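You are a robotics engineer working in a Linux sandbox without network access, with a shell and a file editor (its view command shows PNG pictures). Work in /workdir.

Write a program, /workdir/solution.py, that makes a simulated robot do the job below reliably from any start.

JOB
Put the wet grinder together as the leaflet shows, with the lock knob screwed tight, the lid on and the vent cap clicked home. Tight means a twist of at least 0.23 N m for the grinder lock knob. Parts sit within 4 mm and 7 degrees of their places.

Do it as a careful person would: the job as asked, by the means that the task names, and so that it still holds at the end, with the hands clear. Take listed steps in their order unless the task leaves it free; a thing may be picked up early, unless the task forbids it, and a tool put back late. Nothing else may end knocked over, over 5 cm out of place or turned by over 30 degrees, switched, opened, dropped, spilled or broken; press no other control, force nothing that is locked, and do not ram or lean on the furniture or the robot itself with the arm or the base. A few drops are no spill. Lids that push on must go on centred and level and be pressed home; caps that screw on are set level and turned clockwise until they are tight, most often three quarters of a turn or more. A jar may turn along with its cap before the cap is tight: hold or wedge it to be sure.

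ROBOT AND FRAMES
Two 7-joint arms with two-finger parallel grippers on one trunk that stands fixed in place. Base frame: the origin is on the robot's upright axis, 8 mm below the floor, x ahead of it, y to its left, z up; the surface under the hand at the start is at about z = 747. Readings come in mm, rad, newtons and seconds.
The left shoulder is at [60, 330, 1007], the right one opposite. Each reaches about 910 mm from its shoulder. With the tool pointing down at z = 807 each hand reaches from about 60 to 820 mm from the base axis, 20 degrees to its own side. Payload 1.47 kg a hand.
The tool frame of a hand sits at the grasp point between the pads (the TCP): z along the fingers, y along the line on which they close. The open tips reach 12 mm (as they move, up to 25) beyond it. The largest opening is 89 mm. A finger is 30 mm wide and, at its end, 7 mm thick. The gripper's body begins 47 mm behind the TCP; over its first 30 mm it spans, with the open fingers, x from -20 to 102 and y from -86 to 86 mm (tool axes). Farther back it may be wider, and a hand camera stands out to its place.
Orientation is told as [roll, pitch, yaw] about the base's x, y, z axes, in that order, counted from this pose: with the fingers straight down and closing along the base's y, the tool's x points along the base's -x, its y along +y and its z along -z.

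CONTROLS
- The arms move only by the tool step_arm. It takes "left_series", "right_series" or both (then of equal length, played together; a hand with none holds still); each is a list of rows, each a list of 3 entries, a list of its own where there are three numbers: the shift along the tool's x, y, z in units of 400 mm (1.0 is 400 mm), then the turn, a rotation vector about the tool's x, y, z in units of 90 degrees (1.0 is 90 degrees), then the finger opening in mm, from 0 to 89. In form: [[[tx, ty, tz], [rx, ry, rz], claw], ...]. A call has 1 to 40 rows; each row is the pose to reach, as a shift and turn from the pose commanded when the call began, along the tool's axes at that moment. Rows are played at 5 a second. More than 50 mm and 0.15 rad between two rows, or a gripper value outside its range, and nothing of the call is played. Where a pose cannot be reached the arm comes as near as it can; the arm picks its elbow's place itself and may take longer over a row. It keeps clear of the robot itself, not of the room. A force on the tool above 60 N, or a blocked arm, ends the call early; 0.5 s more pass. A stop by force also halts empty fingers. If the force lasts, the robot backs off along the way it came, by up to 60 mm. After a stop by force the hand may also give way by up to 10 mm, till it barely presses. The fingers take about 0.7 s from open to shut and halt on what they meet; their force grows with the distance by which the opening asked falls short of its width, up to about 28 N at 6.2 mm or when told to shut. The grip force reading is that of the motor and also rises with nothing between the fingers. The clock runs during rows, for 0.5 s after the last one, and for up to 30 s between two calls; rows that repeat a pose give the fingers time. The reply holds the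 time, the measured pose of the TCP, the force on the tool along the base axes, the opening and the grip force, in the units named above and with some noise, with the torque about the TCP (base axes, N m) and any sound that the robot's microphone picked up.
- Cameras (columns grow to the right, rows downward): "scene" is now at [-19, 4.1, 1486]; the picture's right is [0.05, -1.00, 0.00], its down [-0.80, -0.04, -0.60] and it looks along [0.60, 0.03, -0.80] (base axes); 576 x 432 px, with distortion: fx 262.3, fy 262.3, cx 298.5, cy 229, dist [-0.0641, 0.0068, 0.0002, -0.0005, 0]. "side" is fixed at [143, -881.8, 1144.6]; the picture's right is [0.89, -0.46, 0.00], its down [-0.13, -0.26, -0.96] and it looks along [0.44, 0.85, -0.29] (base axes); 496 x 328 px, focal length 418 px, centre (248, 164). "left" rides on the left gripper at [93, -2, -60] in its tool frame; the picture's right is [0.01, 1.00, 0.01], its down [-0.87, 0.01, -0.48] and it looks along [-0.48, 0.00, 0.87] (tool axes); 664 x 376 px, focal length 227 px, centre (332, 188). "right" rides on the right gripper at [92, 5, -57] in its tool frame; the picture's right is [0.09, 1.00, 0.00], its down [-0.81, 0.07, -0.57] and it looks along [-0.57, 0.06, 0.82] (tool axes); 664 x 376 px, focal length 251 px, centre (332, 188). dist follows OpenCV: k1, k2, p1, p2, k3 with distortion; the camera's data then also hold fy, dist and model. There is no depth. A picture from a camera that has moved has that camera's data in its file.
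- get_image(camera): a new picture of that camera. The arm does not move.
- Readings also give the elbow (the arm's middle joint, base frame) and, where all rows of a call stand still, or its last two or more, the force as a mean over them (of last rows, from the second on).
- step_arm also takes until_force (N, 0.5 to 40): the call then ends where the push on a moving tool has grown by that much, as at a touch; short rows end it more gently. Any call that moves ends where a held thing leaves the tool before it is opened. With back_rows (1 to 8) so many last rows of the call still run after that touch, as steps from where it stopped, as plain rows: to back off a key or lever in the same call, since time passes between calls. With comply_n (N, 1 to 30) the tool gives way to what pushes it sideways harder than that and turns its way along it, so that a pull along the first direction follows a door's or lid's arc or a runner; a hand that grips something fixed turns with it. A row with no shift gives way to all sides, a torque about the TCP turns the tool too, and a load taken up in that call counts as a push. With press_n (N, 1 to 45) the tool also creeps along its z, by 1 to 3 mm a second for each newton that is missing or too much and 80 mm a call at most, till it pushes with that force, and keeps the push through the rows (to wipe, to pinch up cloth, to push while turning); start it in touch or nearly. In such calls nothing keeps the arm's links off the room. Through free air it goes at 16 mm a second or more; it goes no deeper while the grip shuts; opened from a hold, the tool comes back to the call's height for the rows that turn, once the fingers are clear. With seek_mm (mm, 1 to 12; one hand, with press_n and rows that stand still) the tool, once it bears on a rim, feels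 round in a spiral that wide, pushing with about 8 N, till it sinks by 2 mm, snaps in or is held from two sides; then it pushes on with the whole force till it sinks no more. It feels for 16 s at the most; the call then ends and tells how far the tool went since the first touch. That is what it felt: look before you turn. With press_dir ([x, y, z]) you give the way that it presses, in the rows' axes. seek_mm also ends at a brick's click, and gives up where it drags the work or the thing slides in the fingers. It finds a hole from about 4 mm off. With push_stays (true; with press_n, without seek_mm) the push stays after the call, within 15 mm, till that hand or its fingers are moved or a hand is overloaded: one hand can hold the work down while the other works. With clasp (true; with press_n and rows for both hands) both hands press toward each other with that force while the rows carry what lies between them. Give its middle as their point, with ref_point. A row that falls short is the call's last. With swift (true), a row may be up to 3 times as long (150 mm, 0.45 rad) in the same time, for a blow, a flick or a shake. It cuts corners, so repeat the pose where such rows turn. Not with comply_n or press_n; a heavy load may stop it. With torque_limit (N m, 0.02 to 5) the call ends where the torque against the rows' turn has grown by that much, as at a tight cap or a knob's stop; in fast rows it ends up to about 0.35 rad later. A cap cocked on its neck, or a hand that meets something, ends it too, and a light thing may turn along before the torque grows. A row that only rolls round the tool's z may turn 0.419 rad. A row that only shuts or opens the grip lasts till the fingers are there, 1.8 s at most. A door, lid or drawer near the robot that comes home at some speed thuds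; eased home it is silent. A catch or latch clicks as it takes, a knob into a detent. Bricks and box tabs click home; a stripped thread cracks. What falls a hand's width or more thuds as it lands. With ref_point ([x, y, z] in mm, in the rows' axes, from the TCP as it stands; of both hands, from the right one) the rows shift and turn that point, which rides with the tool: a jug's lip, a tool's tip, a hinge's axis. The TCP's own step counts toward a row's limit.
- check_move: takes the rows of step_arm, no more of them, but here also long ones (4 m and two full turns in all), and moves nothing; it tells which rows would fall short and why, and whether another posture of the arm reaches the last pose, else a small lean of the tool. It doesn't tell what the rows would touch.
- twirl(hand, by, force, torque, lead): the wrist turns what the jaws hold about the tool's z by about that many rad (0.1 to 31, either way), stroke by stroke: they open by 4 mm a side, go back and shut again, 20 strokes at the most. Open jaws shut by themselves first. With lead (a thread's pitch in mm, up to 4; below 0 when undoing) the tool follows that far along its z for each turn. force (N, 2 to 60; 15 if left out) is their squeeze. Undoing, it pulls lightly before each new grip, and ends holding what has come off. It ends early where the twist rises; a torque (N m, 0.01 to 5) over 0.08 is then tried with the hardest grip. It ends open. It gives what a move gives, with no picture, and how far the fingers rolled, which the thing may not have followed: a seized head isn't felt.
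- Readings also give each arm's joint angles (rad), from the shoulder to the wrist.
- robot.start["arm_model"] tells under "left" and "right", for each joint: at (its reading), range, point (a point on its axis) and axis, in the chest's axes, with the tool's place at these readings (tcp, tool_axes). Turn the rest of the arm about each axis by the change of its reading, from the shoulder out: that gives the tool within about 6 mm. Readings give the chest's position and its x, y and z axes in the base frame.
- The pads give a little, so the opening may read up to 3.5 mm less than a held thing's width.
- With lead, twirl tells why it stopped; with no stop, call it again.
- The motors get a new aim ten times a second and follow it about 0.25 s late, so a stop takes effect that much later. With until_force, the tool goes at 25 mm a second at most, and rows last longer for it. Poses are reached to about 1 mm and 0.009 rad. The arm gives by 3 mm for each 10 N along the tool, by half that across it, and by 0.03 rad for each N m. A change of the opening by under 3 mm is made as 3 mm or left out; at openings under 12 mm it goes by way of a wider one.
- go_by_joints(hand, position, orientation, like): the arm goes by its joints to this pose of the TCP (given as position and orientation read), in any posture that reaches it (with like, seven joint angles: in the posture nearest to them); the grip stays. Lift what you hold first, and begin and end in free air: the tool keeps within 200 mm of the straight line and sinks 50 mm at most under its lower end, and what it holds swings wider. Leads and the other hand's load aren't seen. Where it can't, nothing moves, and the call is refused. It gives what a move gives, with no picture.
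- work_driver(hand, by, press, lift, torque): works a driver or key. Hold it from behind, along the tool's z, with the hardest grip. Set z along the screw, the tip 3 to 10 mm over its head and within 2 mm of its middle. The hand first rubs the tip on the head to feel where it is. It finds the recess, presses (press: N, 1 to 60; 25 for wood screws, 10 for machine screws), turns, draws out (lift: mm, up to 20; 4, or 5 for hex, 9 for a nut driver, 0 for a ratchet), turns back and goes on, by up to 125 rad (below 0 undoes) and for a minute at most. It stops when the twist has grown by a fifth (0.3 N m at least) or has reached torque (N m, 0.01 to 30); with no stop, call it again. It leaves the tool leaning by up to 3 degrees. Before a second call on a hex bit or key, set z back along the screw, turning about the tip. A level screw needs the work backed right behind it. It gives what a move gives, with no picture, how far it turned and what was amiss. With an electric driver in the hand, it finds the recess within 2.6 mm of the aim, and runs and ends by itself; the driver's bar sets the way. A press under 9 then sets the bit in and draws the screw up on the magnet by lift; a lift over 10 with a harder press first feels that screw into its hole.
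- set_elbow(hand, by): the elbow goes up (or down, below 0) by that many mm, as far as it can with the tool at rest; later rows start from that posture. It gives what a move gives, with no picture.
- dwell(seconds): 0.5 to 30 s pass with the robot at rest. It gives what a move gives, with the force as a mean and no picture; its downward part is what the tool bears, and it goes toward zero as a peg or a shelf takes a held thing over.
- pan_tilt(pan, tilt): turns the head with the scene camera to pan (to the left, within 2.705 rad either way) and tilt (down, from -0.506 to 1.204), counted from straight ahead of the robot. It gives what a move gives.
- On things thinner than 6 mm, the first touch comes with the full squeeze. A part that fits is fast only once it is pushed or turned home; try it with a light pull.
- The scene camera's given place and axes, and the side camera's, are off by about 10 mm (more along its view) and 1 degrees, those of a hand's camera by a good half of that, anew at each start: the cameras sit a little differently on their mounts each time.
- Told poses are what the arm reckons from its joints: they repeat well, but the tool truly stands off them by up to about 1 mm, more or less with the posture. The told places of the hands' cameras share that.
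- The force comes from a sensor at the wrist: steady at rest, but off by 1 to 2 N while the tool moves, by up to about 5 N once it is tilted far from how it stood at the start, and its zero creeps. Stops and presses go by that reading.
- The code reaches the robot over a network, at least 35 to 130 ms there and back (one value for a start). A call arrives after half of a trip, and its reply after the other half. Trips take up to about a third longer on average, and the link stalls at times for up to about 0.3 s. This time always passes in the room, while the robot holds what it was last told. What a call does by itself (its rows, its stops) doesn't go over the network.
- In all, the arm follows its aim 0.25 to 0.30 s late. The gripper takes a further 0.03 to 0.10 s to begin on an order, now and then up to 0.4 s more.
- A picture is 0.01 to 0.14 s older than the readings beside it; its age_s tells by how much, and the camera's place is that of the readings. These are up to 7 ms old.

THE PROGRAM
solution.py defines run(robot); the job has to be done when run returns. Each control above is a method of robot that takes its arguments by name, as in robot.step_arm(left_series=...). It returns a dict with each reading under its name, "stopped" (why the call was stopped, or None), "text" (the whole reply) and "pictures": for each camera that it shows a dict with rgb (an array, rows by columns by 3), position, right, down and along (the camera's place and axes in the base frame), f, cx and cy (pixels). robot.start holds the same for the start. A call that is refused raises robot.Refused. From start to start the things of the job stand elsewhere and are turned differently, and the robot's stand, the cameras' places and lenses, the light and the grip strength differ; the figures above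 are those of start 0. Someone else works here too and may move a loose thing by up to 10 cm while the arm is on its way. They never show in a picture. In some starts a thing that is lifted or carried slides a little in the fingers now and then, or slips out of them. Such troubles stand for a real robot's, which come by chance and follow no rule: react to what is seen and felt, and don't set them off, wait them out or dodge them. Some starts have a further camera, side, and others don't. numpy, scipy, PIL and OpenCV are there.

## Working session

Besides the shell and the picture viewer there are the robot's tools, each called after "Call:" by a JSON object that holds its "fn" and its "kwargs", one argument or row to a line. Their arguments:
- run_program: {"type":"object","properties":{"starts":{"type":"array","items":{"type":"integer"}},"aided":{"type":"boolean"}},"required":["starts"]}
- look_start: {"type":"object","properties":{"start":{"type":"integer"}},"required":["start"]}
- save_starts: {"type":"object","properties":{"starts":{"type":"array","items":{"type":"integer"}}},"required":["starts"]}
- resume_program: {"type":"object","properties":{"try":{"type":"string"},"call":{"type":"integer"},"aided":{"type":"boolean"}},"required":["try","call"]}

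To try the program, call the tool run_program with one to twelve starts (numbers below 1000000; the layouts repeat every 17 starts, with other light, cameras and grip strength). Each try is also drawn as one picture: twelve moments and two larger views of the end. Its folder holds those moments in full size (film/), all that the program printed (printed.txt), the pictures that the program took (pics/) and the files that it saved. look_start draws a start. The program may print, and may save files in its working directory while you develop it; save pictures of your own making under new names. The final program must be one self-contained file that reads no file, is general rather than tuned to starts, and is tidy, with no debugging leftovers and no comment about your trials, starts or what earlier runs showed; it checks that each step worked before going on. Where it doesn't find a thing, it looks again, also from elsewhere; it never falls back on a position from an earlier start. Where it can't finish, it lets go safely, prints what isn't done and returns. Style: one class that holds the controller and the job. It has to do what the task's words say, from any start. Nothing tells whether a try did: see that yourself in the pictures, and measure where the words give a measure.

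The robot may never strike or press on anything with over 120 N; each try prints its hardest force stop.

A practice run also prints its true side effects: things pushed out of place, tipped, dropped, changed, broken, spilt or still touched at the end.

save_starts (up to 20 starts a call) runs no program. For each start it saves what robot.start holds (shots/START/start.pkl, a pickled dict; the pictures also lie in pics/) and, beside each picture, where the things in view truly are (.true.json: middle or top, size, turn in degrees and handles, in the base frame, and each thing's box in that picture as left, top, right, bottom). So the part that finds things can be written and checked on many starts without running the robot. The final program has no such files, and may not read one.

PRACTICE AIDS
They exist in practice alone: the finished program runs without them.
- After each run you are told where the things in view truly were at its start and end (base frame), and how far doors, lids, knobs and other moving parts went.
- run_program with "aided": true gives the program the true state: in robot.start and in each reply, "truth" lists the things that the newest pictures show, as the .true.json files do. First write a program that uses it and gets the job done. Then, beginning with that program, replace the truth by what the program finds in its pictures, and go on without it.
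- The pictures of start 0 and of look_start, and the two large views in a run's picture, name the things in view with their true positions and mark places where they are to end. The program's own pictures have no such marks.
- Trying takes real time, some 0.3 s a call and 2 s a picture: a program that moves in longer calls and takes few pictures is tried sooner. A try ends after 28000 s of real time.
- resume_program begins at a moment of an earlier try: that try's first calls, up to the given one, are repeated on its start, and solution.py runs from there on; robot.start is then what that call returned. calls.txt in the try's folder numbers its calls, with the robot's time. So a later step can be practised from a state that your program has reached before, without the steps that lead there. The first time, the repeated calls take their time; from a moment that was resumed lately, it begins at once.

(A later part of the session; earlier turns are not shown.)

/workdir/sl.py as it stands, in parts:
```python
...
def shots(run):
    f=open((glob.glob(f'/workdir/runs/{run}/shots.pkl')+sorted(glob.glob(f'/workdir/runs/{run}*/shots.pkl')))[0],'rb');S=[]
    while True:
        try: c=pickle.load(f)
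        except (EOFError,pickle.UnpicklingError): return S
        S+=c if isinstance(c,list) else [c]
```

```bash
cd /workdir && cat src/e_job.py
```

```text
    # Choosing a grasp

    def seat(self, kind, slot=0):
        """The pose of a mounted part; slot is the side of the holder, as an angle."""
        height = KINDS[kind].seat
        if kind in ("stone", "wiper"):
            radius = {"stone": 46.5, "wiper": 48.4}[kind] * self.scale
            return self.place(z=height) @ turn("z", slot) @ shift(radius) @ turn("z", 180)
        return self.place(y=SOCKET_Y if kind == "vent" else 0, z=height) @ turn("z", 90)

    def options(self, arm, part, frame, holds, spare, rise, fall=0):
        """For each hold the cheapest tool pose at a frame: its cost, the pose, and the height short of it."""
        if not holds:
            return []
        solids, turns = self.solids(without=part), symmetries(part.kind)
        tools = np.array([frame @ turns @ hold.tool for hold in holds])
        costs = np.full(tools.shape[:2], np.inf)
        down = tools[..., 2, 2] < -0.35
        if down.any():
            costs[down] = np.maximum(self.strain(arm, tools[down], solids),
                                     self.strain(arm, shift(z=rise) @ tools[down], solids))
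        found = []
        for hold, choices, cost in zip(holds, tools, costs):
            best = Record(cost=np.inf, tool=None, short=0)
            for short in np.linspace(0, fall, 1 + int(fall / 6)):
                some = np.flatnonzero(cost + 3 * short / max(fall, 1) < best.cost)
                if len(some):
                    room = self.clearance(shift(z=short) @ choices[some], min(hold.width + spare, WIDE_OPEN), solids[2:])
                    ground = self.clearance(shift(z=short) @ choices[some], hold.width, solids[:2])
                    total = cost[some] + 3 * short / max(fall, 1) + np.maximum(0, 8 - room) ** 2 / 12
                    total[(room < 1.5) | (ground < 0)] = np.inf
                    if total.min() < best.cost:
                        best = Record(cost=total.min(), tool=choices[some[total.argmin()]], short=short, room=room[total.argmin()])
            found.append(best)
        return found

    def plan(self, part, source, target, mounting=True, like=None):
        """The best arm and hold to take a part from one pose to another, or None.

        With like, an earlier plan, only its arm and holds from its side are considered.
        """
        spec = KINDS[part.kind]
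        rise, fall = ((spec.hover - spec.seat) * self.scale, spec.fall) if mounting else (50, 0)
        best = None
        for arm in [like.arm] if like else self.arms.values():
            holds = [hold for hold in grasps(part.kind, self.scale) if not like or hold.side == like.hold.side]
            takes = self.options(arm, part, source, holds, spec.spare, 50)
            holds, takes = zip(*[(h, t) for h, t in zip(holds, takes) if t.tool is not None], (None, None))
            for hold, take, give in zip(holds, takes, self.options(arm, part, target, holds[:-1], 6, rise, fall)):
                cost = hold.cost + take.cost + give.cost
                if cost < (best.cost if best else np.inf):
                    best = Record(cost=cost, arm=arm, hold=hold, take=take, give=give, target=target)
        return best

    def stopover(self, part, seat):
        """A plan that stands a part on a free spot of the board, from where it can be mounted."""
        spots = [self.place(x, y, KINDS[part.kind].half[2]) for x in range(-245, -130, 22) for y in range(-360, 300, 22)]
        places = np.array([spot[:3, 3] for spot in spots])
        room = gaps(np.c_[places[:, :2], np.full(len(spots), self.level(2))], self.solids(without=part)[2:], 90.0)
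        merit = room - 0.1 * np.hypot(places[:, 0] - 430, 0.3 * (places[:, 1] - part.pose[1, 3]))
        for _ in range(4):
            k, found = merit.argmax(), []
            merit[np.linalg.norm(places - places[k], axis=1) < 90] = -np.inf
            for yaw in range(0, 360, 45):
                first = self.plan(part, part.pose, spots[k] @ turn("z", yaw), mounting=False)
                second = first and self.plan(part, first.target, seat, like=first)
                if second:
                    found.append((first.cost + second.cost, yaw, first))
            if found:
                return min(found)[2]
        raise Setback(f"no hold takes the {part.kind} to its place")

    # Feeling the way down

    def press(self, arm, goal, limit):
        """Pushes down to the height of a pose with a limited force, giving way sideways. Tells how far it sank."""
        top = height = self.tool(arm.name)[2, 3]
        force, step, stalls, self.heard = np.zeros(3), 2.0, 0, ""
        for _ in range(40):
            spot = arm.aim[:3, 3] + (*np.clip(force[:2] / 6, -1.5, 1.5), -step)
            self.glide(arm, pose(goal[:3, :3], spot), speed=25, until_force=14)
            force = self.reading(arm, "ft_force") - arm.bias
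            sunk, height = height - self.tool(arm.name)[2, 3], self.tool(arm.name)[2, 3]
            stalls = stalls + 1 if force[2] > 0.85 * limit and sunk < 0.4 else 0
            if height < goal[2, 3] + 0.3 or stalls == 2 or "snap" in self.heard or (force[2] < 1.2 and top - height > 2):
                break
            step = min(1.5 * sunk + 2 + force[2] / 12, sunk + (limit - force[2]) / 1.8, height - goal[2, 3] + 1, 12)
        self.glide(arm, pose(goal[:3, :3], self.tool(arm.name)[:3, 3]), speed=40)
        return top - height

    def search(self, arm, goal):
        """Taps round the spot where the held part is stuck until it sinks. Tells whether it did."""
        stuck = arm.aim
        for x, y, _ in np.vstack([circle(1.0, 0, 6), circle(2.0, 0, 10)]):
            self.glide(arm, shift(x, y, 1.5) @ stuck, speed=10, until_force=6)
            depth = max(goal[2, 3], stuck[2, 3] - 3)
            self.glide(arm, pose(goal[:3, :3], (*arm.aim[:2, 3], depth)), speed=6, until_force=3)
            if self.tool(arm.name)[2, 3] < stuck[2, 3] - 1.3:
                return True
        self.glide(arm, shift(z=1) @ stuck, speed=10, until_force=6)
        return False

    def lower(self, arm, goal, gates, limit, slack):
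        """Lowers the tool to the height of a pose, slowly near the gates, pushing with up to limit.

        A touch that comes within slack of that height ends the way. Tells whether it got so far.
        """
        floor = goal[2, 3]
        for _ in range(40):
            height = arm.aim[2, 3]
            if height < floor + 0.5:
                return True
            near = [gate - 4 for gate in gates if gate - 3.5 < height <= gate + 3.5]
            end = max([floor] + (near or [gate + 3 for gate in gates if gate + 3.5 < height]))
            if self.glide(arm, pose(goal[:3, :3], (*arm.aim[:2, 3], end)), speed=7 if near else 25, until_force=3):
                continue
            if self.press(arm, goal, limit) < 1:
                if arm.aim[2, 3] < floor + slack:
                    return True
                if not (arm.held and self.search(arm, goal)):
                    break
        return False

    # Handling

    def seize(self, arm, part, hold):
        """Shuts the fingers on a part and lifts it."""
        if abs(self.grip(arm, hold.width - 10) - hold.width + 1) > 4.5:
            raise Setback(f"the fingers missed the {part.kind}")
        arm.held, arm.hold, arm.width = part, inverse(hold.tool), hold.width
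        self.nudge(arm, 14 * UP, speed=35)
        self.nudge(arm, 40 * UP, speed=100)
        self.note(arm, part, "lifted")

    def release(self, arm, rise):
        """Opens the fingers a little and draws the hand up."""
        part, arm.held = arm.held, None
        if part:
            part.pose = self.tool(arm.name) @ arm.hold
        self.grip(arm, self.reading(arm, "opening") + 7)
        start = arm.aim
        self.glide(arm, shift(z=20) @ start, speed=25, until_force=6)
        self.glide(arm, shift(z=max(rise, 20)) @ start, speed=80)

    def pick(self, part, planner):
        """Picks a part up by the plan that a planner makes for the pose it is last seen in."""
        plan = planner()
        for _ in range(4):
            arm, planned = plan.arm, part.pose
            grasp = inverse(planned) @ plan.take.tool
            self.travel(arm, shift(z=50) @ plan.take.tool)
            self.glide(arm, arm.aim, claw=plan.hold.width + KINDS[part.kind].spare)
            self.sight(arm, part)
            if mismatch(part.kind, planned, part.pose) > 3:
                plan = planner()
                continue
            take = part.pose @ grasp
            self.glide(arm, shift(z=25) @ take, speed=80)
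            self.sight(arm, part)
            if mismatch(part.kind, planned, part.pose) > 4:
                self.nudge(arm, 25 * UP)
                plan = planner()
                continue
            take = part.pose @ grasp
            if not self.glide(arm, shift(z=4) @ take, speed=25, until_force=3):
                raise Setback(f"the fingers met something at the {part.kind}")
            if not self.glide(arm, take, speed=10, until_force=3):
                self.nudge(arm, UP)
            self.seize(arm, part, plan.hold)
            return plan
        raise Setback(f"the {part.kind} does not stay in one place")

    def fetch(self, part, seat):
        """Gets a part into a hand in a hold that suits its seat, changing the hold on the board if need be."""
        plan = self.pick(part, lambda: self.plan(part, part.pose, seat) or self.stopover(part, seat))
        if plan.target is seat:
            return plan
        arm = plan.arm
        self.travel(arm, shift(z=20) @ plan.give.tool)
        self.glide(arm, shift(z=-8) @ plan.give.tool, speed=8, until_force=2.5)
        arm.held, part.pose = None, plan.target
        onward = self.plan(part, part.pose, seat, like=plan)
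        self.grip(arm, plan.hold.width + 4)
        self.glide(arm, onward.take.tool, speed=30, wait=1)
        self.note(arm, part, "pivoted")
        self.seize(arm, part, onward.hold)
        return onward

    def insert(self, plan, slot):
        """Carries the held part over its seat and lowers it."""
        arm, s = plan.arm, self.scale
        part, spec = arm.held, KINDS[arm.held.kind]
        rise = (spec.hover - spec.seat) * s
        turned = inverse(plan.target) @ plan.give.tool @ arm.hold
        back = -30 * unit(np.cross(UP, plan.give.tool[:3, 1]))
        self.travel(arm, shift(*back[:2], rise + 30) @ plan.give.tool)
        self.note(arm, part, "look")
        self.sight_held(arm)
        final = self.seat(part.kind, slot) @ turned @ inverse(arm.hold)
        self.glide(arm, shift(z=rise + 30) @ final)
        self.glide(arm, shift(z=rise) @ final, speed=80, wait=2)
        arm.bias = self.reading(arm, "ft_force")
        self.note(arm, part, "hover")
        gates = [final[2, 3] + (gate - spec.seat) * s for gate in (*spec.gates, spec.seat)]
        short = plan.give.short or -8
        if not self.lower(arm, shift(z=short) @ final, gates, 18 if part.kind == "seal" else 7, spec.slack - short):
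            raise Setback(f"the {part.kind} sticks {arm.aim[2, 3] - final[2, 3]:.0f} mm above its place")
        self.note(arm, part, f"lowered {arm.aim[2, 3] - final[2, 3]:.1f}")
        if part.kind == "knob":
            self.screw(arm)
        self.release(arm, final[2, 3] + rise - arm.aim[2, 3])
        self.note(arm, part, "released")

    def push_home(self, part, opening, lean, limit):
        """Presses a part onto its seat with the fingertips."""
        spec, seat = KINDS[part.kind], self.seat(part.kind)
        holds = [Record(tool=shift(z=spec.half[2] * self.scale) @ attitude(0, angle) @ shift(15, 0, -tip_reach(opening)),
                        width=opening, cost=((angle - lean) / 15) ** 2) for angle in range(10, 70, 5)]
        rise = (spec.hover - spec.seat) * self.scale
        choices = [(hold.cost + give.cost, arm, give.tool) for arm in self.arms.values()
                   for hold, give in zip(holds, self.options(arm, part, seat, holds, 0, rise))]
        _, arm, final = min(choices, key=lambda choice: choice[0])
        self.travel(arm, shift(z=rise) @ final)
        self.grip(arm, opening)
        arm.bias = self.reading(arm, "ft_force")
        self.note(arm, part, "push hover")
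        self.glide(arm, shift(z=part.pose[2, 3] - seat[2, 3] + 5) @ final, speed=25, until_force=3)
        self.glide(arm, shift(z=-8) @ final, speed=8, until_force=3)
        self.press(arm, shift(z=-8) @ final, limit)
        self.note(arm, part, f"pushed {arm.aim[2, 3] - final[2, 3]:.1f} {self.heard}")
        self.glide(arm, shift(z=rise) @ final, speed=60)

    def twist(self, arm, axis):
        """The torque on the tool about an upright axis, in N m."""
        lever = (self.tool(arm.name)[:3, 3] - axis) / 1000
        return self.reading(arm, "torque")[2] + np.cross(lever, self.reading(arm, "ft_force") - arm.bias)[2]

    def screw(self, arm):
        """Turns the knob, which stands on the thread, clockwise stroke by stroke until it is tight."""
        knob, axis, width = arm.held, self.base[:3, 3], arm.width
        angles = np.arange(-150, 151, 10)
        tools = np.array([about(axis, angle) @ shift(z=-6) @ arm.aim for angle in angles])
        solids = self.solids(without=knob)
        bad = ~np.isfinite(self.strain(arm, tools, solids)) | (self.clearance(tools, width + 9, solids[10:13]) < 12)
        low = max([-160, *angles[bad & (angles < 0)]]) + 10
        high = min([160, *angles[bad & (angles > 0)]]) - 10
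        stroke = min(135, 45 * ((high - low - 25) // 45))
        start = about(axis, np.clip(stroke / 2, low + 25 + stroke, high)) @ arm.aim
        self.note(arm, knob, f"range {low} {high} stroke {stroke}")
        self.nudge(arm, -2.5 * UP)
        self.orbit(arm, axis, heading(start @ inverse(arm.aim)))
        self.orbit(arm, axis, -stroke)
        self.nudge(arm, 2 * UP)
        for _ in range(int(9 * 360 / stroke)):
            arm.held = None
            self.grip(arm, width + 9)
            self.orbit(arm, axis, heading(start @ inverse(arm.aim)))
            arm.aim, start = self.tool(arm.name), shift(z=-stroke / 360) @ start
            self.glide(arm, start, wait=2)
            zero = self.twist(arm, axis)
            if abs(self.grip(arm, 0) - width) > 4:
                raise Setback("the knob came off the thread")
            if self.orbit(arm, axis, -stroke, stroke / 360, torque_limit=0.12):
                continue
            for _ in range(9):
                self.orbit(arm, axis, -4, wait=3)
                if self.twist(arm, axis) - zero > 0.37:
                    return
        raise Setback("the knob does not get tight")

    def mount(self, kind, slot):
        seat = self.seat(kind, slot)
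        spare = [part for part in self.parts if part.kind == kind and not part.done]
        part = max(spare, key=lambda p: p.pose[:3, 0] @ seat[:3, 0] + p.pose[1, 3] / 100)
        self.insert(self.fetch(part, seat), slot)
        if kind == "seal":
            self.push_home(part, 20 * self.scale, 58, 25)
        if kind == "vent":
            self.push_home(part, 0, 20, 36)
        part.pose, part.done = seat, True
```

```bash
cd /workdir && cat dev.py build.py lg.sh sl.py sv.py off.py solution.py
```

```text
import pickle,time
from truthlib import *
ORDER=[('seal',0),('coupling',0),('drum',0),('bush',0),('holder',0),('stone',90),('stone',-90),('wiper',0),('wiper',180),('keeper',0),('spring',0),('collar',0),('knob',0),('vent',0),('lid',0)]
class Logged(Assembler):
    def __init__(s,robot):
        super().__init__(robot); s.log=open('log.txt','w',buffering=1); s.n=0; s.shotfile=open('shots.pkl','wb'); s.truth={}; s.nshot=0
    def read_arm(s,h):
        if 'arm_model' not in s.state: s.state['arm_model']=pickle.load(open('/workdir/shots/0/start.pkl','rb'))['arm_model']
        return super().read_arm(h)
    def call(s,control,**a):
        r=super().call(control,**a); s.n+=1
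        if control!='get_image':
            h=a.get('hand') or ('left' if 'left_series' in a else 'right')
            extra={k:v for k,v in r.items() if not k.startswith(('left_','right_','chest','head','text','truth','pictures','stopped','time')) and 'joints allow' not in k}
            print(s.n,r.get('time_s'),control[:5],h[0],desc(s.tool(h)),'F',r[h+'_ft_force'],r[h+'_torque'],'o',r[h+'_opening'],r[h+'_gripper_force'],{k:v for k,v in a.items() if k in('until_force','press_n','torque_limit','seek_mm')} or '',(r['stopped'] or '')[:90],extra or '',file=s.log)
        return r
    def snap(s,h,tag):
        r=s.call('get_image',camera=h); c=dict(r['pictures'][h]); c['tag']=tag; c['cam']=h
        c['state']={k:v for k,v in s.state.items() if k not in('pictures','text','truth','arm_model')}; c['truth']=r.get('truth')
        pickle.dump(c,s.shotfile); s.shotfile.flush(); s.nshot+=1
        if tag.startswith('survey'): s.add(r.get('truth') or [])
        return r.get('truth') or []
    def note(s,arm,part,tag):
        T=s.snap(arm.name,part.kind+' '+tag); out=[]
        for t in T:
            if NAMES.get(t['name'])==part.kind: out.append((t['centre'],(apply(inverse(s.base),np.array([t['centre']],float))[0]/s.scale).round(1).tolist(),t['yaw'],t['tilt']))
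        print('##',s.n,'shot',s.nshot-1,part.kind,tag,out,file=s.log)
        if arm.held: print('   believed',(s.tool(arm.name)@arm.hold)[:3,3].round(1),file=s.log)
        return T
    def setup(s,start):
        import os,tr
        d=os.getcwd();os.chdir('/workdir');T=tr.things(start);os.chdir(d)
        s.base,s.scale=true_base(T)
        if start==0: s.base,s.scale=shift(660.1,5.85,759)@turn('z',-1),1.0
        s.add(T)
    def add(s,T):
        for t in T:
            if t['name'] in NAMES and not any(p.kind==NAMES[t['name']] and np.linalg.norm(p.pose[:3,3]-t['centre'])<12 for p in s.parts):
                k,P=true_pose(t,s.base,s.scale);s.parts.append(Record(kind=k,pose=P,done=False))
    def true(s,arm,part,tag):
        T=s.note(arm,part,tag)
        c=[true_pose(t,s.base,s.scale)[1] for t in T if NAMES.get(t['name'])==part.kind]
        return c
    def sight(s,arm,part):
        c=s.true(arm,part,'above')
        if not c: raise Setback('not seen')
        P=min(c,key=lambda P:distance(P,part.pose))
        if part.kind not in('stone','wiper','holder') and angle_between(P[:3,2],part.pose[:3,2])<3: P[:3,:3]=part.pose[:3,:3]
        part.pose=P
    def sight_held(s,arm): pass
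    def views(s):
        for arm in s.arms.values(): s.swing(arm,arm.rest,postures(arm,arm.rest)[0][0])
        for arm in s.arms.values():
            k=arm.side
            s.snap(arm.name,'survey rest')
            for x,y,z,az,ln in ((470,300,1060,-20,35),(540,170,1060,-85,32),(460,20,1060,15,42)):
                s.travel(arm,shift(x,y*k,z)@attitude(az*k,ln));s.snap(arm.name,'survey high')
            for x,y,z,az,ln in ((350,100,900,0,32),(350,330,900,0,32),(520,400,940,0,32)):
                try: s.travel(arm,shift(x,y*k,z)@attitude(az*k,ln));s.snap(arm.name,'survey low')
                except (Setback,s.robot.Refused) as e: print('view',x,y,e)
    def job(s,first=0,last=99,skip=()):
        for i,(k,slot) in enumerate(ORDER[:last]):
            print('==',s.n,k,slot,file=s.log)
            try: s.mount(k,slot)
            except (Setback,s.robot.Refused) as e:
                print('FAIL',k,slot,s.n,e)
                for h in HANDS: s.snap(h,'fail')
                return
import glob
s=''.join(open(f).read() for f in sorted(glob.glob('/workdir/src/*.py')))
open('/workdir/core.py','w').write(s)
#!/bin/bash
# run from-regex to-regex
f=/workdir/runs/$1/log.txt; [ -f $f ] || f=$(ls /workdir/runs/$1*/log.txt | head -1)
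sed -n "/$2/,/$3/p" $f | sed -E "s/stopped in row ([0-9]+) \([a-z ]*\): the force on the tool changed[a-z ;]*/STOP\1/; s/\{'until_force': ([0-9.]*)\}/u\1/; s/step_ //; s/ lean / /; s/ roll / /; s/, /,/g; s/  +/ /g" | cut -c1-${4:-170}
import pickle,glob
def shots(run):
    f=open((glob.glob(f'/workdir/runs/{run}/shots.pkl')+sorted(glob.glob(f'/workdir/runs/{run}*/shots.pkl')))[0],'rb');S=[]
    while True:
        try: c=pickle.load(f)
        except (EOFError,pickle.UnpicklingError): return S
        S+=c if isinstance(c,list) else [c]
import sys,pickle,cv2,numpy as np
from mont import mont
# run tags cols scale crop out
run,tags,cols,sc,crop,out=sys.argv[1:7]
from sl import shots
S=shots(run)
ims=[];lab=[]
for k,c in enumerate(S):
    if any(t in c['tag'] for t in tags.split(',') if not t.isdigit()) or str(k) in tags.split(',') or tags=='all':
        i=c['rgb'][...,::-1]
        if crop!='-':
            a,b,cc,d=map(int,crop.split(','));i=i[b:d,a:cc]
        ims.append(cv2.resize(i,None,fx=float(sc),fy=float(sc),interpolation=cv2.INTER_CUBIC if float(sc)>=1 else cv2.INTER_AREA));lab.append(f"{k} {c['tag']}")
mont(ims,int(cols),out,lab)
import pickle,time,sys
from truthlib import *
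from tr import things
def world(s):
    A=Assembler(Record(start=pickle.load(open(f'shots/{s}/start.pkl','rb'))))
    T=things(s);A.base,A.scale=true_base(T)
    for t in T:
        if t['name'] in NAMES:
            k,P=true_pose(t,A.base,A.scale);A.parts.append(Record(kind=k,pose=P,done=False))
    return A
import sys,os; sys.path.insert(0,'/workdir')
from dev import *
def run(robot):
    A=Logged(robot);A.setup(int(os.getcwd().split('start')[-1])%17)
    t=time.time();A.views();print('views',time.time()-t)
    A.job();print('real',time.time()-t)
```

```bash
cd /workdir && cat truthlib.py tr.py mont.py ba.py rect.py; ls shots/0 shots/0/pics; cat shots/0/pics/000_right.true.json | head -c 2500; ls runs
```

```text
import numpy as np
from core import *
np.set_printoptions(precision=2,suppress=True,linewidth=170)
NAMES={'blue shaft seal':'seal','black drive coupling':'coupling','steel grinder drum':'drum','red thrust bush':'bush','white stone holder':'holder','roller stone':'stone','blue batter wiper':'wiper','yellow keeper disc':'keeper','pressure spring':'spring','brass spring collar':'collar','grinder lock knob':'knob','clear grinder lid':'lid','white vent cap':'vent'}
def true_base(T):
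    s=np.mean([t['size'][0]/n for t in T for k,n in (('drum',176.3),('lid',182),('base',291),('board',749)) if t['name'].endswith(k)])
    for t in T:
        if t['name'].endswith('base'): return shift(*t['centre'][:2],t['centre'][2]-109.3*s)@turn('z',t['yaw']+90)@shift(0,46.9*s),s
    for t in T:
        if t['name'].endswith('board'): return shift(*t['centre'][:2],t['centre'][2]-.9*s)@turn('z',t['yaw']+90)@shift(81*s,35.4*s),s
    st=[t for t in T if t['name']=='roller stone'];c=np.mean([t['centre'] for t in st],0)
    yaw=np.mean([(t['yaw']+90)%180-90 for t in st])
    return shift(c[0],c[1],c[2]-31*s)@turn('z',yaw)@shift(159*s,-52.4*s),s
def true_pose(t,base,s):
    k=NAMES[t['name']]
    P=shift(*t['centre'])@turn('z',t['yaw']+{'stone':90,'wiper':180}.get(k,0))
    if k not in('stone','wiper') and t['tilt']>2:
        q=(inverse(base)@P)[:2,3]/s+(81,35.4);e=abs(q)-(196.5,374.5);i=np.argmax(e)
        out=base[:3,i]*np.sign(q[i])
        P[:3,:3]=Rotation.from_rotvec(np.cross(UP,out)*np.radians(t['tilt'])).as_matrix()@P[:3,:3]
    return k,P
def desc(T):
    z=T[:3,2];return f"{T[:3,3].round(1)} az {np.degrees(np.arctan2(T[0,1],-T[1,1])):.0f} lean {np.degrees(np.arcsin(T[2,0])):.0f} roll {np.degrees(np.arcsin(T[2,1])):.0f}"
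import json,glob,pickle
import numpy as np
def things(s):
    out={}
    for f in sorted(glob.glob(f'shots/{s}/pics/000_*.true.json')):
        for t in json.load(open(f))['things']:
            out[(t['name'],tuple(t['centre']))]=t
    return [out[k] for k in sorted(out)]
if __name__=='__main__':
    rows={}
    for s in range(17):
        for t in things(s):
            rows.setdefault(t['name'],[]).append((s,t))
    for n,r in rows.items():
        print(n)
        print('; '.join(f"{s}:{[int(x) for x in t['centre']]} {[int(x) for x in t['size']]} y{int(t['yaw'])} t{t['tilt']}".replace(', ',',') for s,t in r))
import sys,cv2,numpy as np,glob,os
def mont(ims,cols,out,labels=None):
    h=max(i.shape[0] for i in ims);w=max(i.shape[1] for i in ims)
    rows=(len(ims)+cols-1)//cols
    M=np.zeros((rows*h,cols*w,3),np.uint8)
    for k,i in enumerate(ims):
        r,c=divmod(k,cols);M[r*h:r*h+i.shape[0],c*w:c*w+i.shape[1]]=i if i.ndim==3 else i[...,None]
        if labels: cv2.putText(M,str(labels[k]),(c*w+3,r*h+14),0,.5,(0,255,255),1)
    cv2.imwrite(out,M)
if __name__=='__main__':
    # out cols scale crop(x0,y0,x1,y1 or -) files
    out,cols,sc,crop=sys.argv[1:5];fs=sys.argv[5:]
    ims=[]
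    for f in fs:
        i=cv2.imread(f)
        if crop!='-':
            a,b,c,d=map(int,crop.split(','));i=i[b:d,a:c]
        ims.append(cv2.resize(i,None,fx=float(sc),fy=float(sc),interpolation=cv2.INTER_CUBIC if float(sc)>=1 else cv2.INTER_AREA))
    mont(ims,int(cols),out,[os.path.basename(f)[:-4] for f in fs])
import pickle,sys,time,cv2
from xlib import *
from scipy.optimize import least_squares
def tool(c):
    h=c['cam'];return np.array(c['state'][h+'_position']),ori(*c['state'][h+'_orientation'])
def told(c):
    return np.array(c['position'],float),Rot.from_matrix(np.array([c['right'],c['down'],c['along']]).T).as_matrix()
def corr(c,x):
    o,C=told(c);return o+C@x[:3],C@rv(x[3:6])
def calib(S,withf=False):
    sift=cv2.SIFT_create(1500,enable_precise_upscale=True);F=[]
    for c in S:
        g=cv2.cvtColor(c['rgb'],cv2.COLOR_RGB2GRAY)
        k,d=sift.detectAndCompute(g,None);F.append((np.array([p.pt for p in k]),d))
    M=[]
    for i in range(len(S)):
        for j in range(i):
            m=cv2.BFMatcher().knnMatch(F[i][1],F[j][1],k=2)
            m=[a for a,b in m if a.distance<.7*b.distance]
            if len(m)>8: M.append((i,j,F[i][0][[a.queryIdx for a in m]],F[j][0][[a.trainIdx for a in m]]))
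    def res(x):
        out=[];P=[corr(c,x) for c in S]
        f=S[0]['f']+(x[6] if withf else 0);cc=np.array([332,188.])+(x[7:9] if withf else -.5)
        for i,j,a,b in M:
            da=np.c_[(a-cc)/f,np.ones(len(a))]@P[i][1].T;db=np.c_[(b-cc)/f,np.ones(len(a))]@P[j][1].T
            t=P[j][0]-P[i][0];la=np.cross(t,db);lb=np.cross(t,da)
            e=(da*la).sum(1)/np.sqrt(((la@P[i][1])[:,:2]**2).sum(1)+((lb@P[j][1])[:,:2]**2).sum(1))*f
            out.append(e)
        return np.concatenate(out)
    x=np.zeros(9 if withf else 6)
    for sc in (4,1,.3):
        r=least_squares(res,x,loss='cauchy',f_scale=sc,x_scale=[1,1,1,.005,.005,.005,1,1,1][:len(x)]);x=r.x
    e=res(x);print(len(e),'med',np.median(abs(e)).round(3),x[:3],np.degrees(x[3:6]),x[6:])
    return x
if __name__=='__main__':
    S=pickle.load(open('runs/004_start0/shots.pkl','rb'))
    for sub in (S[0:7],S[7:14],S[0:18],S[40:47],S[35:40]):
        t=time.time();calib(sub);calib(sub,True);print(time.time()-t)
    for c in S[:8]:
        p,R=tool(c);o,C=told(c);print(R.T@(o-p),Rot.from_matrix(R.T@C).as_rotvec(),c['age_s'])
from ba import *
from mont import mont
import json
XR=np.r_[-3.14,-4.54,4.4,np.radians([-0.117,-0.261,-0.204])]
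XL=np.r_[-0.5,1.485,-4.87,np.radians([0.046,-0.257,0.03])]
def load(f):
    c=json.load(open(f+'.json'));c['rgb']=cv2.imread(f+'.png')[...,::-1].copy();c['cam']=f.split('_')[-1];return c
def cam(c): return corr(c,XR if c['cam']=='right' else XL)
def proj(c,P):
    o,C=cam(c);q=(np.asarray(P,float)-o)@C
    return q[...,:2]/q[...,2:]*c['f']+[c['cx']-.5,c['cy']-.5]
def rect(c,o,ex,ey,u,v,s=8,g=5,gain=1):
    U,V=np.meshgrid(np.arange(u[0],u[1],1/s),np.arange(v[1],v[0],-1/s))
    P=np.array(o)+U[...,None]*np.array(ex)+V[...,None]*np.array(ey)
    m=proj(c,P).astype(np.float32)
    i=cv2.remap(c['rgb'][...,::-1],m[...,0],m[...,1],cv2.INTER_CUBIC)
    i=np.clip(i*float(gain),0,255).astype(np.uint8)
    j=i.copy()
    for a in range(int(np.ceil(u[0]/g))*g,int(u[1]),g):
        x=int((a-u[0])*s);cv2.line(j,(x,0),(x,9999),(255,255,0),1)
    for a in range(int(np.ceil(v[0]/g))*g,int(v[1]),g):
        y=int((v[1]-a)*s);cv2.line(j,(0,y),(9999,y),(255,255,0),1)
    i=cv2.addWeighted(i,.75,j,.25,0)
    for a in range(int(np.ceil(u[0]/g/2))*g*2,int(u[1]),2*g): cv2.putText(i,str(a),(int((a-u[0])*s)-8,i.shape[0]-4),0,.4,(0,255,255),1)
    for a in range(int(np.ceil(v[0]/g/2))*g*2,int(v[1]),2*g): cv2.putText(i,str(a),(1,int((v[1]-a)*s)+4),0,.4,(0,255,255),1)
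    return i
def ax(d): d=np.radians(d);return np.array([np.cos(d),np.sin(d),0])
Z=np.array([0,0,1.])
def tri(obs):
    A=np.zeros((3,3));b=np.zeros(3)
    for c,u,v in obs:
        o,C=cam(c);d=C@[(u-331.5)/c['f'],(v-187.5)/c['f'],1];d/=np.linalg.norm(d)
        M=np.eye(3)-np.outer(d,d);A+=M;b+=M@o
    return np.linalg.solve(A,b)
def circ(cs,x0,rng=(6,3,2,1.5),arc=(0,360),fixz=False):
    x=np.array(x0,float);a=np.radians(np.linspace(*arc,90,endpoint=False));E=np.c_[np.cos(a),np.sin(a),0*a]
    for r in rng:
        T=[]
        for c in cs:
            p=proj(c,x[:3]+x[3]*E);t=proj(c,x[:3]+x[3]*E+np.cross(Z,E)*.1)-p;n=t[:,::-1]*[1,-1];n/=np.linalg.norm(n,axis=1)[:,None]
            s=np.arange(-r-.5,r+.51,.1);m=(p[:,None]+s[None,:,None]*n[:,None]).astype(np.float32)
            I=cv2.remap(cv2.GaussianBlur(c['rgb'].astype(np.float32),(0,0),.6),m[...,0],m[...,1],cv2.INTER_CUBIC)
            G=np.linalg.norm(I[:,10:]-I[:,:-10],axis=2);k=G.argmax(1);T.append((p+n*s[5:-5][k,None],n))
        f=lambda x:np.concatenate([((proj(c,x[:3]+x[3]*E)-q)*n).sum(1) for c,(q,n) in zip(cs,T)]+[[(x[2]-x0[2])*(100 if fixz else 0)]])
        x=least_squares(f,x,loss='cauchy' if not fixz else 'huber',f_scale=.4).x
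    return x.round(2),np.median(abs(f(x))).round(2)
shots/0:
pics
start.pkl

shots/0/pics:
000_left.json
000_left.png
000_left.true.json
000_right.json
000_right.png
000_right.true.json
000_scene.json
000_scene.png
000_scene.true.json
000_side.json
000_side.png
000_side.true.json
{"time_s": 0.0, "things": [{"name": "blue shaft seal", "centre": [533.0, 343.0, 764.0], "size": [34.0, 34.0, 11.0], "yaw": 130.0, "tilt": 0, "foot_top_z": [759.0, 770.0], "box": [628, 161, 661, 183]}, {"name": "black drive coupling", "centre": [377.0, 147.0, 764.0], "size": [47.0, 47.0, 17.0], "yaw": -71.0, "tilt": 23, "foot_top_z": [745.0, 784.0], "box": [570, 20, 625, 72]}, {"name": "steel grinder drum", "centre": [698.0, 341.0, 805.0], "size": [176.0, 176.0, 92.0], "yaw": 119.0, "tilt": 0, "foot_top_z": [759.0, 851.0], "box": [526, 208, 664, 311]}, {"name": "red thrust bush", "centre": [440.0, 281.0, 764.0], "size": [41.0, 41.0, 11.0], "yaw": 101.0, "tilt": 0, "foot_top_z": [759.0, 770.0], "box": [635, 94, 664, 126]}, {"name": "white stone holder", "centre": [529.0, 211.0, 786.0], "size": [55.0, 55.0, 54.0], "yaw": 165.0, "tilt": 0, "foot_top_z": [759.0, 813.0], "box": [544, 144, 620, 198]}, {"name": "roller stone", "centre": [503.0, 106.0, 790.0], "size": [62.0, 62.0, 54.0], "yaw": -1.0, "tilt": 90, "foot_top_z": [755.0, 824.0], "box": [488, 124, 550, 172]}, {"name": "blue batter wiper", "centre": [508.0, -55.0, 790.0], "size": [60.0, 11.0, 63.0], "yaw": -178.0, "tilt": 0, "foot_top_z": [759.0, 822.0], "box": [395, 113, 421, 172]}, {"name": "roller stone", "centre": [501.0, 16.0, 790.0], "size": [62.0, 62.0, 54.0], "yaw": 179.0, "tilt": 90, "foot_top_z": [755.0, 824.0], "box": [436, 118, 493, 167]}, {"name": "blue batter wiper", "centre": [505.0, -122.0, 791.0], "size": [60.0, 11.0, 63.0], "yaw":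 179.0, "tilt": 1, "foot_top_z": [759.0, 823.0], "box": [350, 109, 368, 166]}, {"name": "yellow keeper disc", "centre": [422.0, -343.0, 764.0], "size": [54.0, 54.0, 10.0], "yaw": -62.0, "tilt": 0, "foot_top_z": [759.0, 769.0], "box": [157, 19, 209, 72]}, {"name": "pressure spring", "centre": [470.0, -336.0, 769.0], "size": [17.0, 17.0, 21.0], "yaw": -67.0, "tilt": 0, "foot_top_z": [759.0, 779.0], "box": [187, 81, 206, 98]}, {"name": "brass spring collar", "centre": [535.0, -434.0, 753.0], "size": [26.0, 26.0, 10.0], "yaw": -107.0, "tilt": 0, "foot_top_z": [747.0, 758.0], "box": [132, 116, 155, 136]}, {"name": "clear grinder lid", "centre": [663.0, -310.0, 780.0], "size": [182.0, 182.0, 43.0], "yaw": 108.0, "tilt": 0, "foot_top_z": [759.0, 802.0], "box": [181, 160, 289, 243]}, {"name": "grinder lock knob", "centre": [368.0, -166.0, 761.0], "size": [34.0, 34.0, 24.0], "yaw": -19.0, "tilt": 10, "foot_top_z": [745.0, 777.0], "box": [321, 0, 352, 26]}, {"name": "whi002_start0
003_start0
004_start0
005_start0
007_start0
008_start0
009_start0
010_start0
011_start0
012_start0
013_start0
014_start0
015_start0
016_start0
017_start1
017_start10
017_start2
017_start7
```

```bash
cd /workdir && python sv.py 017_start1 survey 3 0.9 - v/a.png && python -c "
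from sl import shots
for r in ('017_start1','017_start2','017_start7','017_start10','012_start0','013','014','015','016'):
    print(r,[(i,c['cam'][0],c['tag']) for i,c in enumerate(shots(r))])
"
```

```text
017_start1 [(0, 'l', 'survey rest'), (1, 'l', 'survey high'), (2, 'l', 'survey high'), (3, 'l', 'survey high'), (4, 'l', 'survey low'), (5, 'l', 'survey low'), (6, 'r', 'survey rest'), (7, 'r', 'survey high'), (8, 'r', 'survey high'), (9, 'r', 'survey high'), (10, 'r', 'survey low'), (11, 'r', 'survey low'), (12, 'r', 'seal above'), (13, 'r', 'seal above'), (14, 'r', 'seal lifted'), (15, 'r', 'seal look'), (16, 'r', 'seal hover'), (17, 'l', 'fail'), (18, 'r', 'fail')]
017_start2 [(0, 'l', 'survey rest'), (1, 'l', 'survey high'), (2, 'l', 'survey high'), (3, 'l', 'survey high'), (4, 'l', 'survey low'), (5, 'l', 'survey low'), (6, 'r', 'survey rest'), (7, 'r', 'survey high'), (8, 'r', 'survey high'), (9, 'r', 'survey high'), (10, 'r', 'survey low'), (11, 'r', 'survey low'), (12, 'l', 'seal above'), (13, 'l', 'seal above'), (14, 'l', 'seal lifted'), (15, 'l', 'seal look'), (16, 'l', 'seal hover'), (17, 'l', 'fail'), (18, 'r', 'fail')]
017_start7 [(0, 'l', 'survey rest'), (1, 'l', 'survey high'), (2, 'l', 'survey high'), (3, 'l', 'survey high'), (4, 'l', 'survey low'), (5, 'l', 'survey low'), (6, 'r', 'survey rest'), (7, 'r', 'survey high'), (8, 'r', 'survey high'), (9, 'r', 'survey high'), (10, 'r', 'survey low'), (11, 'r', 'survey low'), (12, 'r', 'seal above'), (13, 'r', 'seal above'), (14, 'r', 'seal lifted'), (15, 'r', 'seal look'), (16, 'r', 'seal hover'), (17, 'r', 'seal lowered 55.5'), (18, 'r', 'seal released'), (19, 'r', 'seal push hover'), (20, 'r', 'seal pushed 0.4 '), (21, 'r', 'coupling above'), (22, 'r', 'coupling above'), (23, 'r', 'coupling lifted'), (24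, 'r', 'coupling look'), (25, 'r', 'coupling hover'), (26, 'r', 'coupling lowered 42.5'), (27, 'r', 'coupling released'), (28, 'r', 'drum above'), (29, 'r', 'drum above'), (30, 'r', 'drum lifted'), (31, 'r', 'drum look'), (32, 'r', 'drum hover'), (33, 'r', 'drum lowered 1.1'), (34, 'r', 'drum released'), (35, 'r', 'bush above'), (36, 'r', 'bush above'), (37, 'r', 'bush lifted'), (38, 'r', 'bush look'), (39, 'r', 'bush hover'), (40, 'r', 'bush lowered 28.0'), (41, 'r', 'bush released'), (42, 'l', 'holder above'), (43, 'l', 'holder above'), (44, 'l', 'fail'), (45, 'r', 'fail')]
017_start10 [(0, 'l', 'survey rest'), (1, 'l', 'survey high'), (2, 'l', 'survey high'), (3, 'l', 'survey high'), (4, 'l', 'survey low'), (5, 'l', 'survey low'), (6, 'r', 'survey rest'), (7, 'r', 'survey high'), (8, 'r', 'survey high'), (9, 'r', 'survey high'), (10, 'r', 'survey low'), (11, 'r', 'survey low'), (12, 'r', 'seal above'), (13, 'r', 'seal above'), (14, 'r', 'seal lifted'), (15, 'r', 'seal look'), (16, 'r', 'seal hover'), (17, 'r', 'seal lowered 51.1'), (18, 'r', 'seal released'), (19, 'l', 'seal push hover'), (20, 'l', 'seal pushed -0.5 '), (21, 'l', 'coupling above'), (22, 'l', 'coupling above'), (23, 'l', 'coupling lifted'), (24, 'l', 'coupling look'), (25, 'l', 'coupling hover'), (26, 'l', 'coupling lowered 42.0'), (27, 'l', 'coupling released'), (28, 'l', 'drum above'), (29, 'l', 'drum above'), (30, 'l', 'drum lifted'), (31, 'l', 'drum look'), (32, 'l', 'drum hover'), (33, 'l', 'drum lowered -0.6'), (34, 'l', 'drum released'), (35, 'l', 'fail'), (36, 'r', 'fail')]
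012_start0 [(0, 'r', 'seal above'), (1, 'r', 'seal gripped'), (2, 'r', 'seal lifted'), (3, 'r', 'seal hover'), (4, 'r', 'seal lowered 43.9'), (5, 'r', 'seal released'), (6, 'l', 'seal push hover'), (7, 'l', 'seal pushed 0.6'), (8, 'l', 'seal released'), (9, 'r', 'coupling above'), (10, 'r', 'coupling gripped'), (11, 'r', 'coupling lifted'), (12, 'r', 'coupling hover'), (13, 'r', 'coupling lowered 36.8'), (14, 'r', 'coupling released'), (15, 'l', 'drum above'), (16, 'l', 'drum gripped'), (17, 'l', 'drum lifted'), (18, 'l', 'drum hover'), (19, 'l', 'drum lowered 4.4'), (20, 'l', 'drum released'), (21, 'r', 'bush above'), (22, 'r', 'bush gripped'), (23, 'r', 'bush lifted'), (24, 'r', 'bush hover'), (25, 'r', 'bush lowered 20.6'), (26, 'r', 'bush released'), (27, 'l', 'holder above'), (28, 'l', 'holder gripped'), (29, 'l', 'holder lifted'), (30, 'l', 'holder hover'), (31, 'l', 'holder lowered 1.2'), (32, 'l', 'holder released'), (33, 'l', 'stone above'), (34, 'l', 'stone gripped'), (35, 'l', 'stone lifted'), (36, 'l', 'stone hover'), (37, 'l', 'stone lowered 0.3'), (38, 'l', 'stone released'), (39, 'r', 'stone above'), (40, 'r', 'stone gripped'), (41, 'r', 'stone lifted'), (42, 'r', 'stone hover'), (43, 'r', 'stone lowered 2.0'), (44, 'r', 'stone released'), (45, 'l', 'wiper above'), (46, 'l', 'wiper gripped'), (47, 'l', 'wiper lifted'), (48, 'l', 'wiper hover'), (49, 'l', 'wiper lowered 1.5'), (50, 'l', 'wiper released'), (51, 'l', 'keeper above'), (52, 'l', 'keeper gripped'), (53, 'l', 'keeper lifted'), (54, 'l', 'keeper hover'), (55, 'l', 'keeper lowered 0.9'), (56, 'l', 'keeper released'), (57, 'l', 'spring above'), (58, 'l', 'spring gripped'), (59, 'l', 'spring lifted'), (60, 'l', 'spring hover'), (61, 'l', 'spring lowered 0.9'), (62, 'l', 'spring released'), (63, 'r',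 'collar above'), (64, 'r', 'collar gripped'), (65, 'r', 'collar lifted'), (66, 'r', 'collar hover'), (67, 'r', 'collar lowered 1.9'), (68, 'r', 'collar released')]
013 [(0, 'l', 'knob above'), (1, 'l', 'knob gripped'), (2, 'l', 'knob lifted'), (3, 'l', 'knob hover'), (4, 'l', 'knob touch'), (5, 'l', 'knob turned'), (6, 'l', 'knob back'), (7, 'l', 'knob turned'), (8, 'l', 'knob back'), (9, 'l', 'knob turned'), (10, 'l', 'knob back'), (11, 'l', 'knob turned'), (12, 'l', 'knob back'), (13, 'l', 'knob turned'), (14, 'l', 'knob back'), (15, 'l', 'knob turned'), (16, 'l', 'knob back'), (17, 'l', 'knob turned'), (18, 'l', 'knob back'), (19, 'l', 'knob turned'), (20, 'l', 'knob back')]
014 [(0, 'l', 'knob above'), (1, 'l', 'knob gripped'), (2, 'l', 'knob lifted'), (3, 'l', 'knob hover'), (4, 'l', 'knob touch'), (5, 'l', 'knob turned'), (6, 'l', 'knob turned'), (7, 'l', 'knob turned'), (8, 'l', 'knob turned'), (9, 'l', 'knob turned'), (10, 'l', 'knob turned'), (11, 'l', 'knob turned'), (12, 'l', 'knob turned'), (13, 'l', 'knob turned'), (14, 'l', 'knob turned'), (15, 'l', 'knob turned'), (16, 'l', 'knob turned'), (17, 'l', 'knob turned'), (18, 'l', 'knob turned'), (19, 'l', 'knob turned'), (20, 'l', 'knob turned'), (21, 'l', 'knob turned'), (22, 'l', 'knob turned'), (23, 'l', 'knob turned'), (24, 'l', 'knob turned'), (25, 'l', 'knob turned'), (26, 'l', 'knob turned')]
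015 [(0, 'l', 'vent above'), (1, 'l', 'vent gripped'), (2, 'l', 'vent lifted'), (3, 'l', 'vent hover'), (4, 'l', 'vent touch'), (5, 'l', 'vent pressed'), (6, 'l', 'vent released'), (7, 'r', 'vent push hover'), (8, 'r', 'vent pushed 3.7'), (9, 'r', 'vent released'), (10, 'r', 'lid above'), (11, 'r', 'lid gripped')]
016 [(0, 'r', 'lid above'), (1, 'r', 'lid gripped'), (2, 'r', 'lid lifted'), (3, 'r', 'lid hover'), (4, 'r', 'lid hover'), (5, 'r', 'lid touch'), (6, 'r', 'lid pressed'), (7, 'r', 'lid released'), (8, 'r', 'lid pushed')]
```

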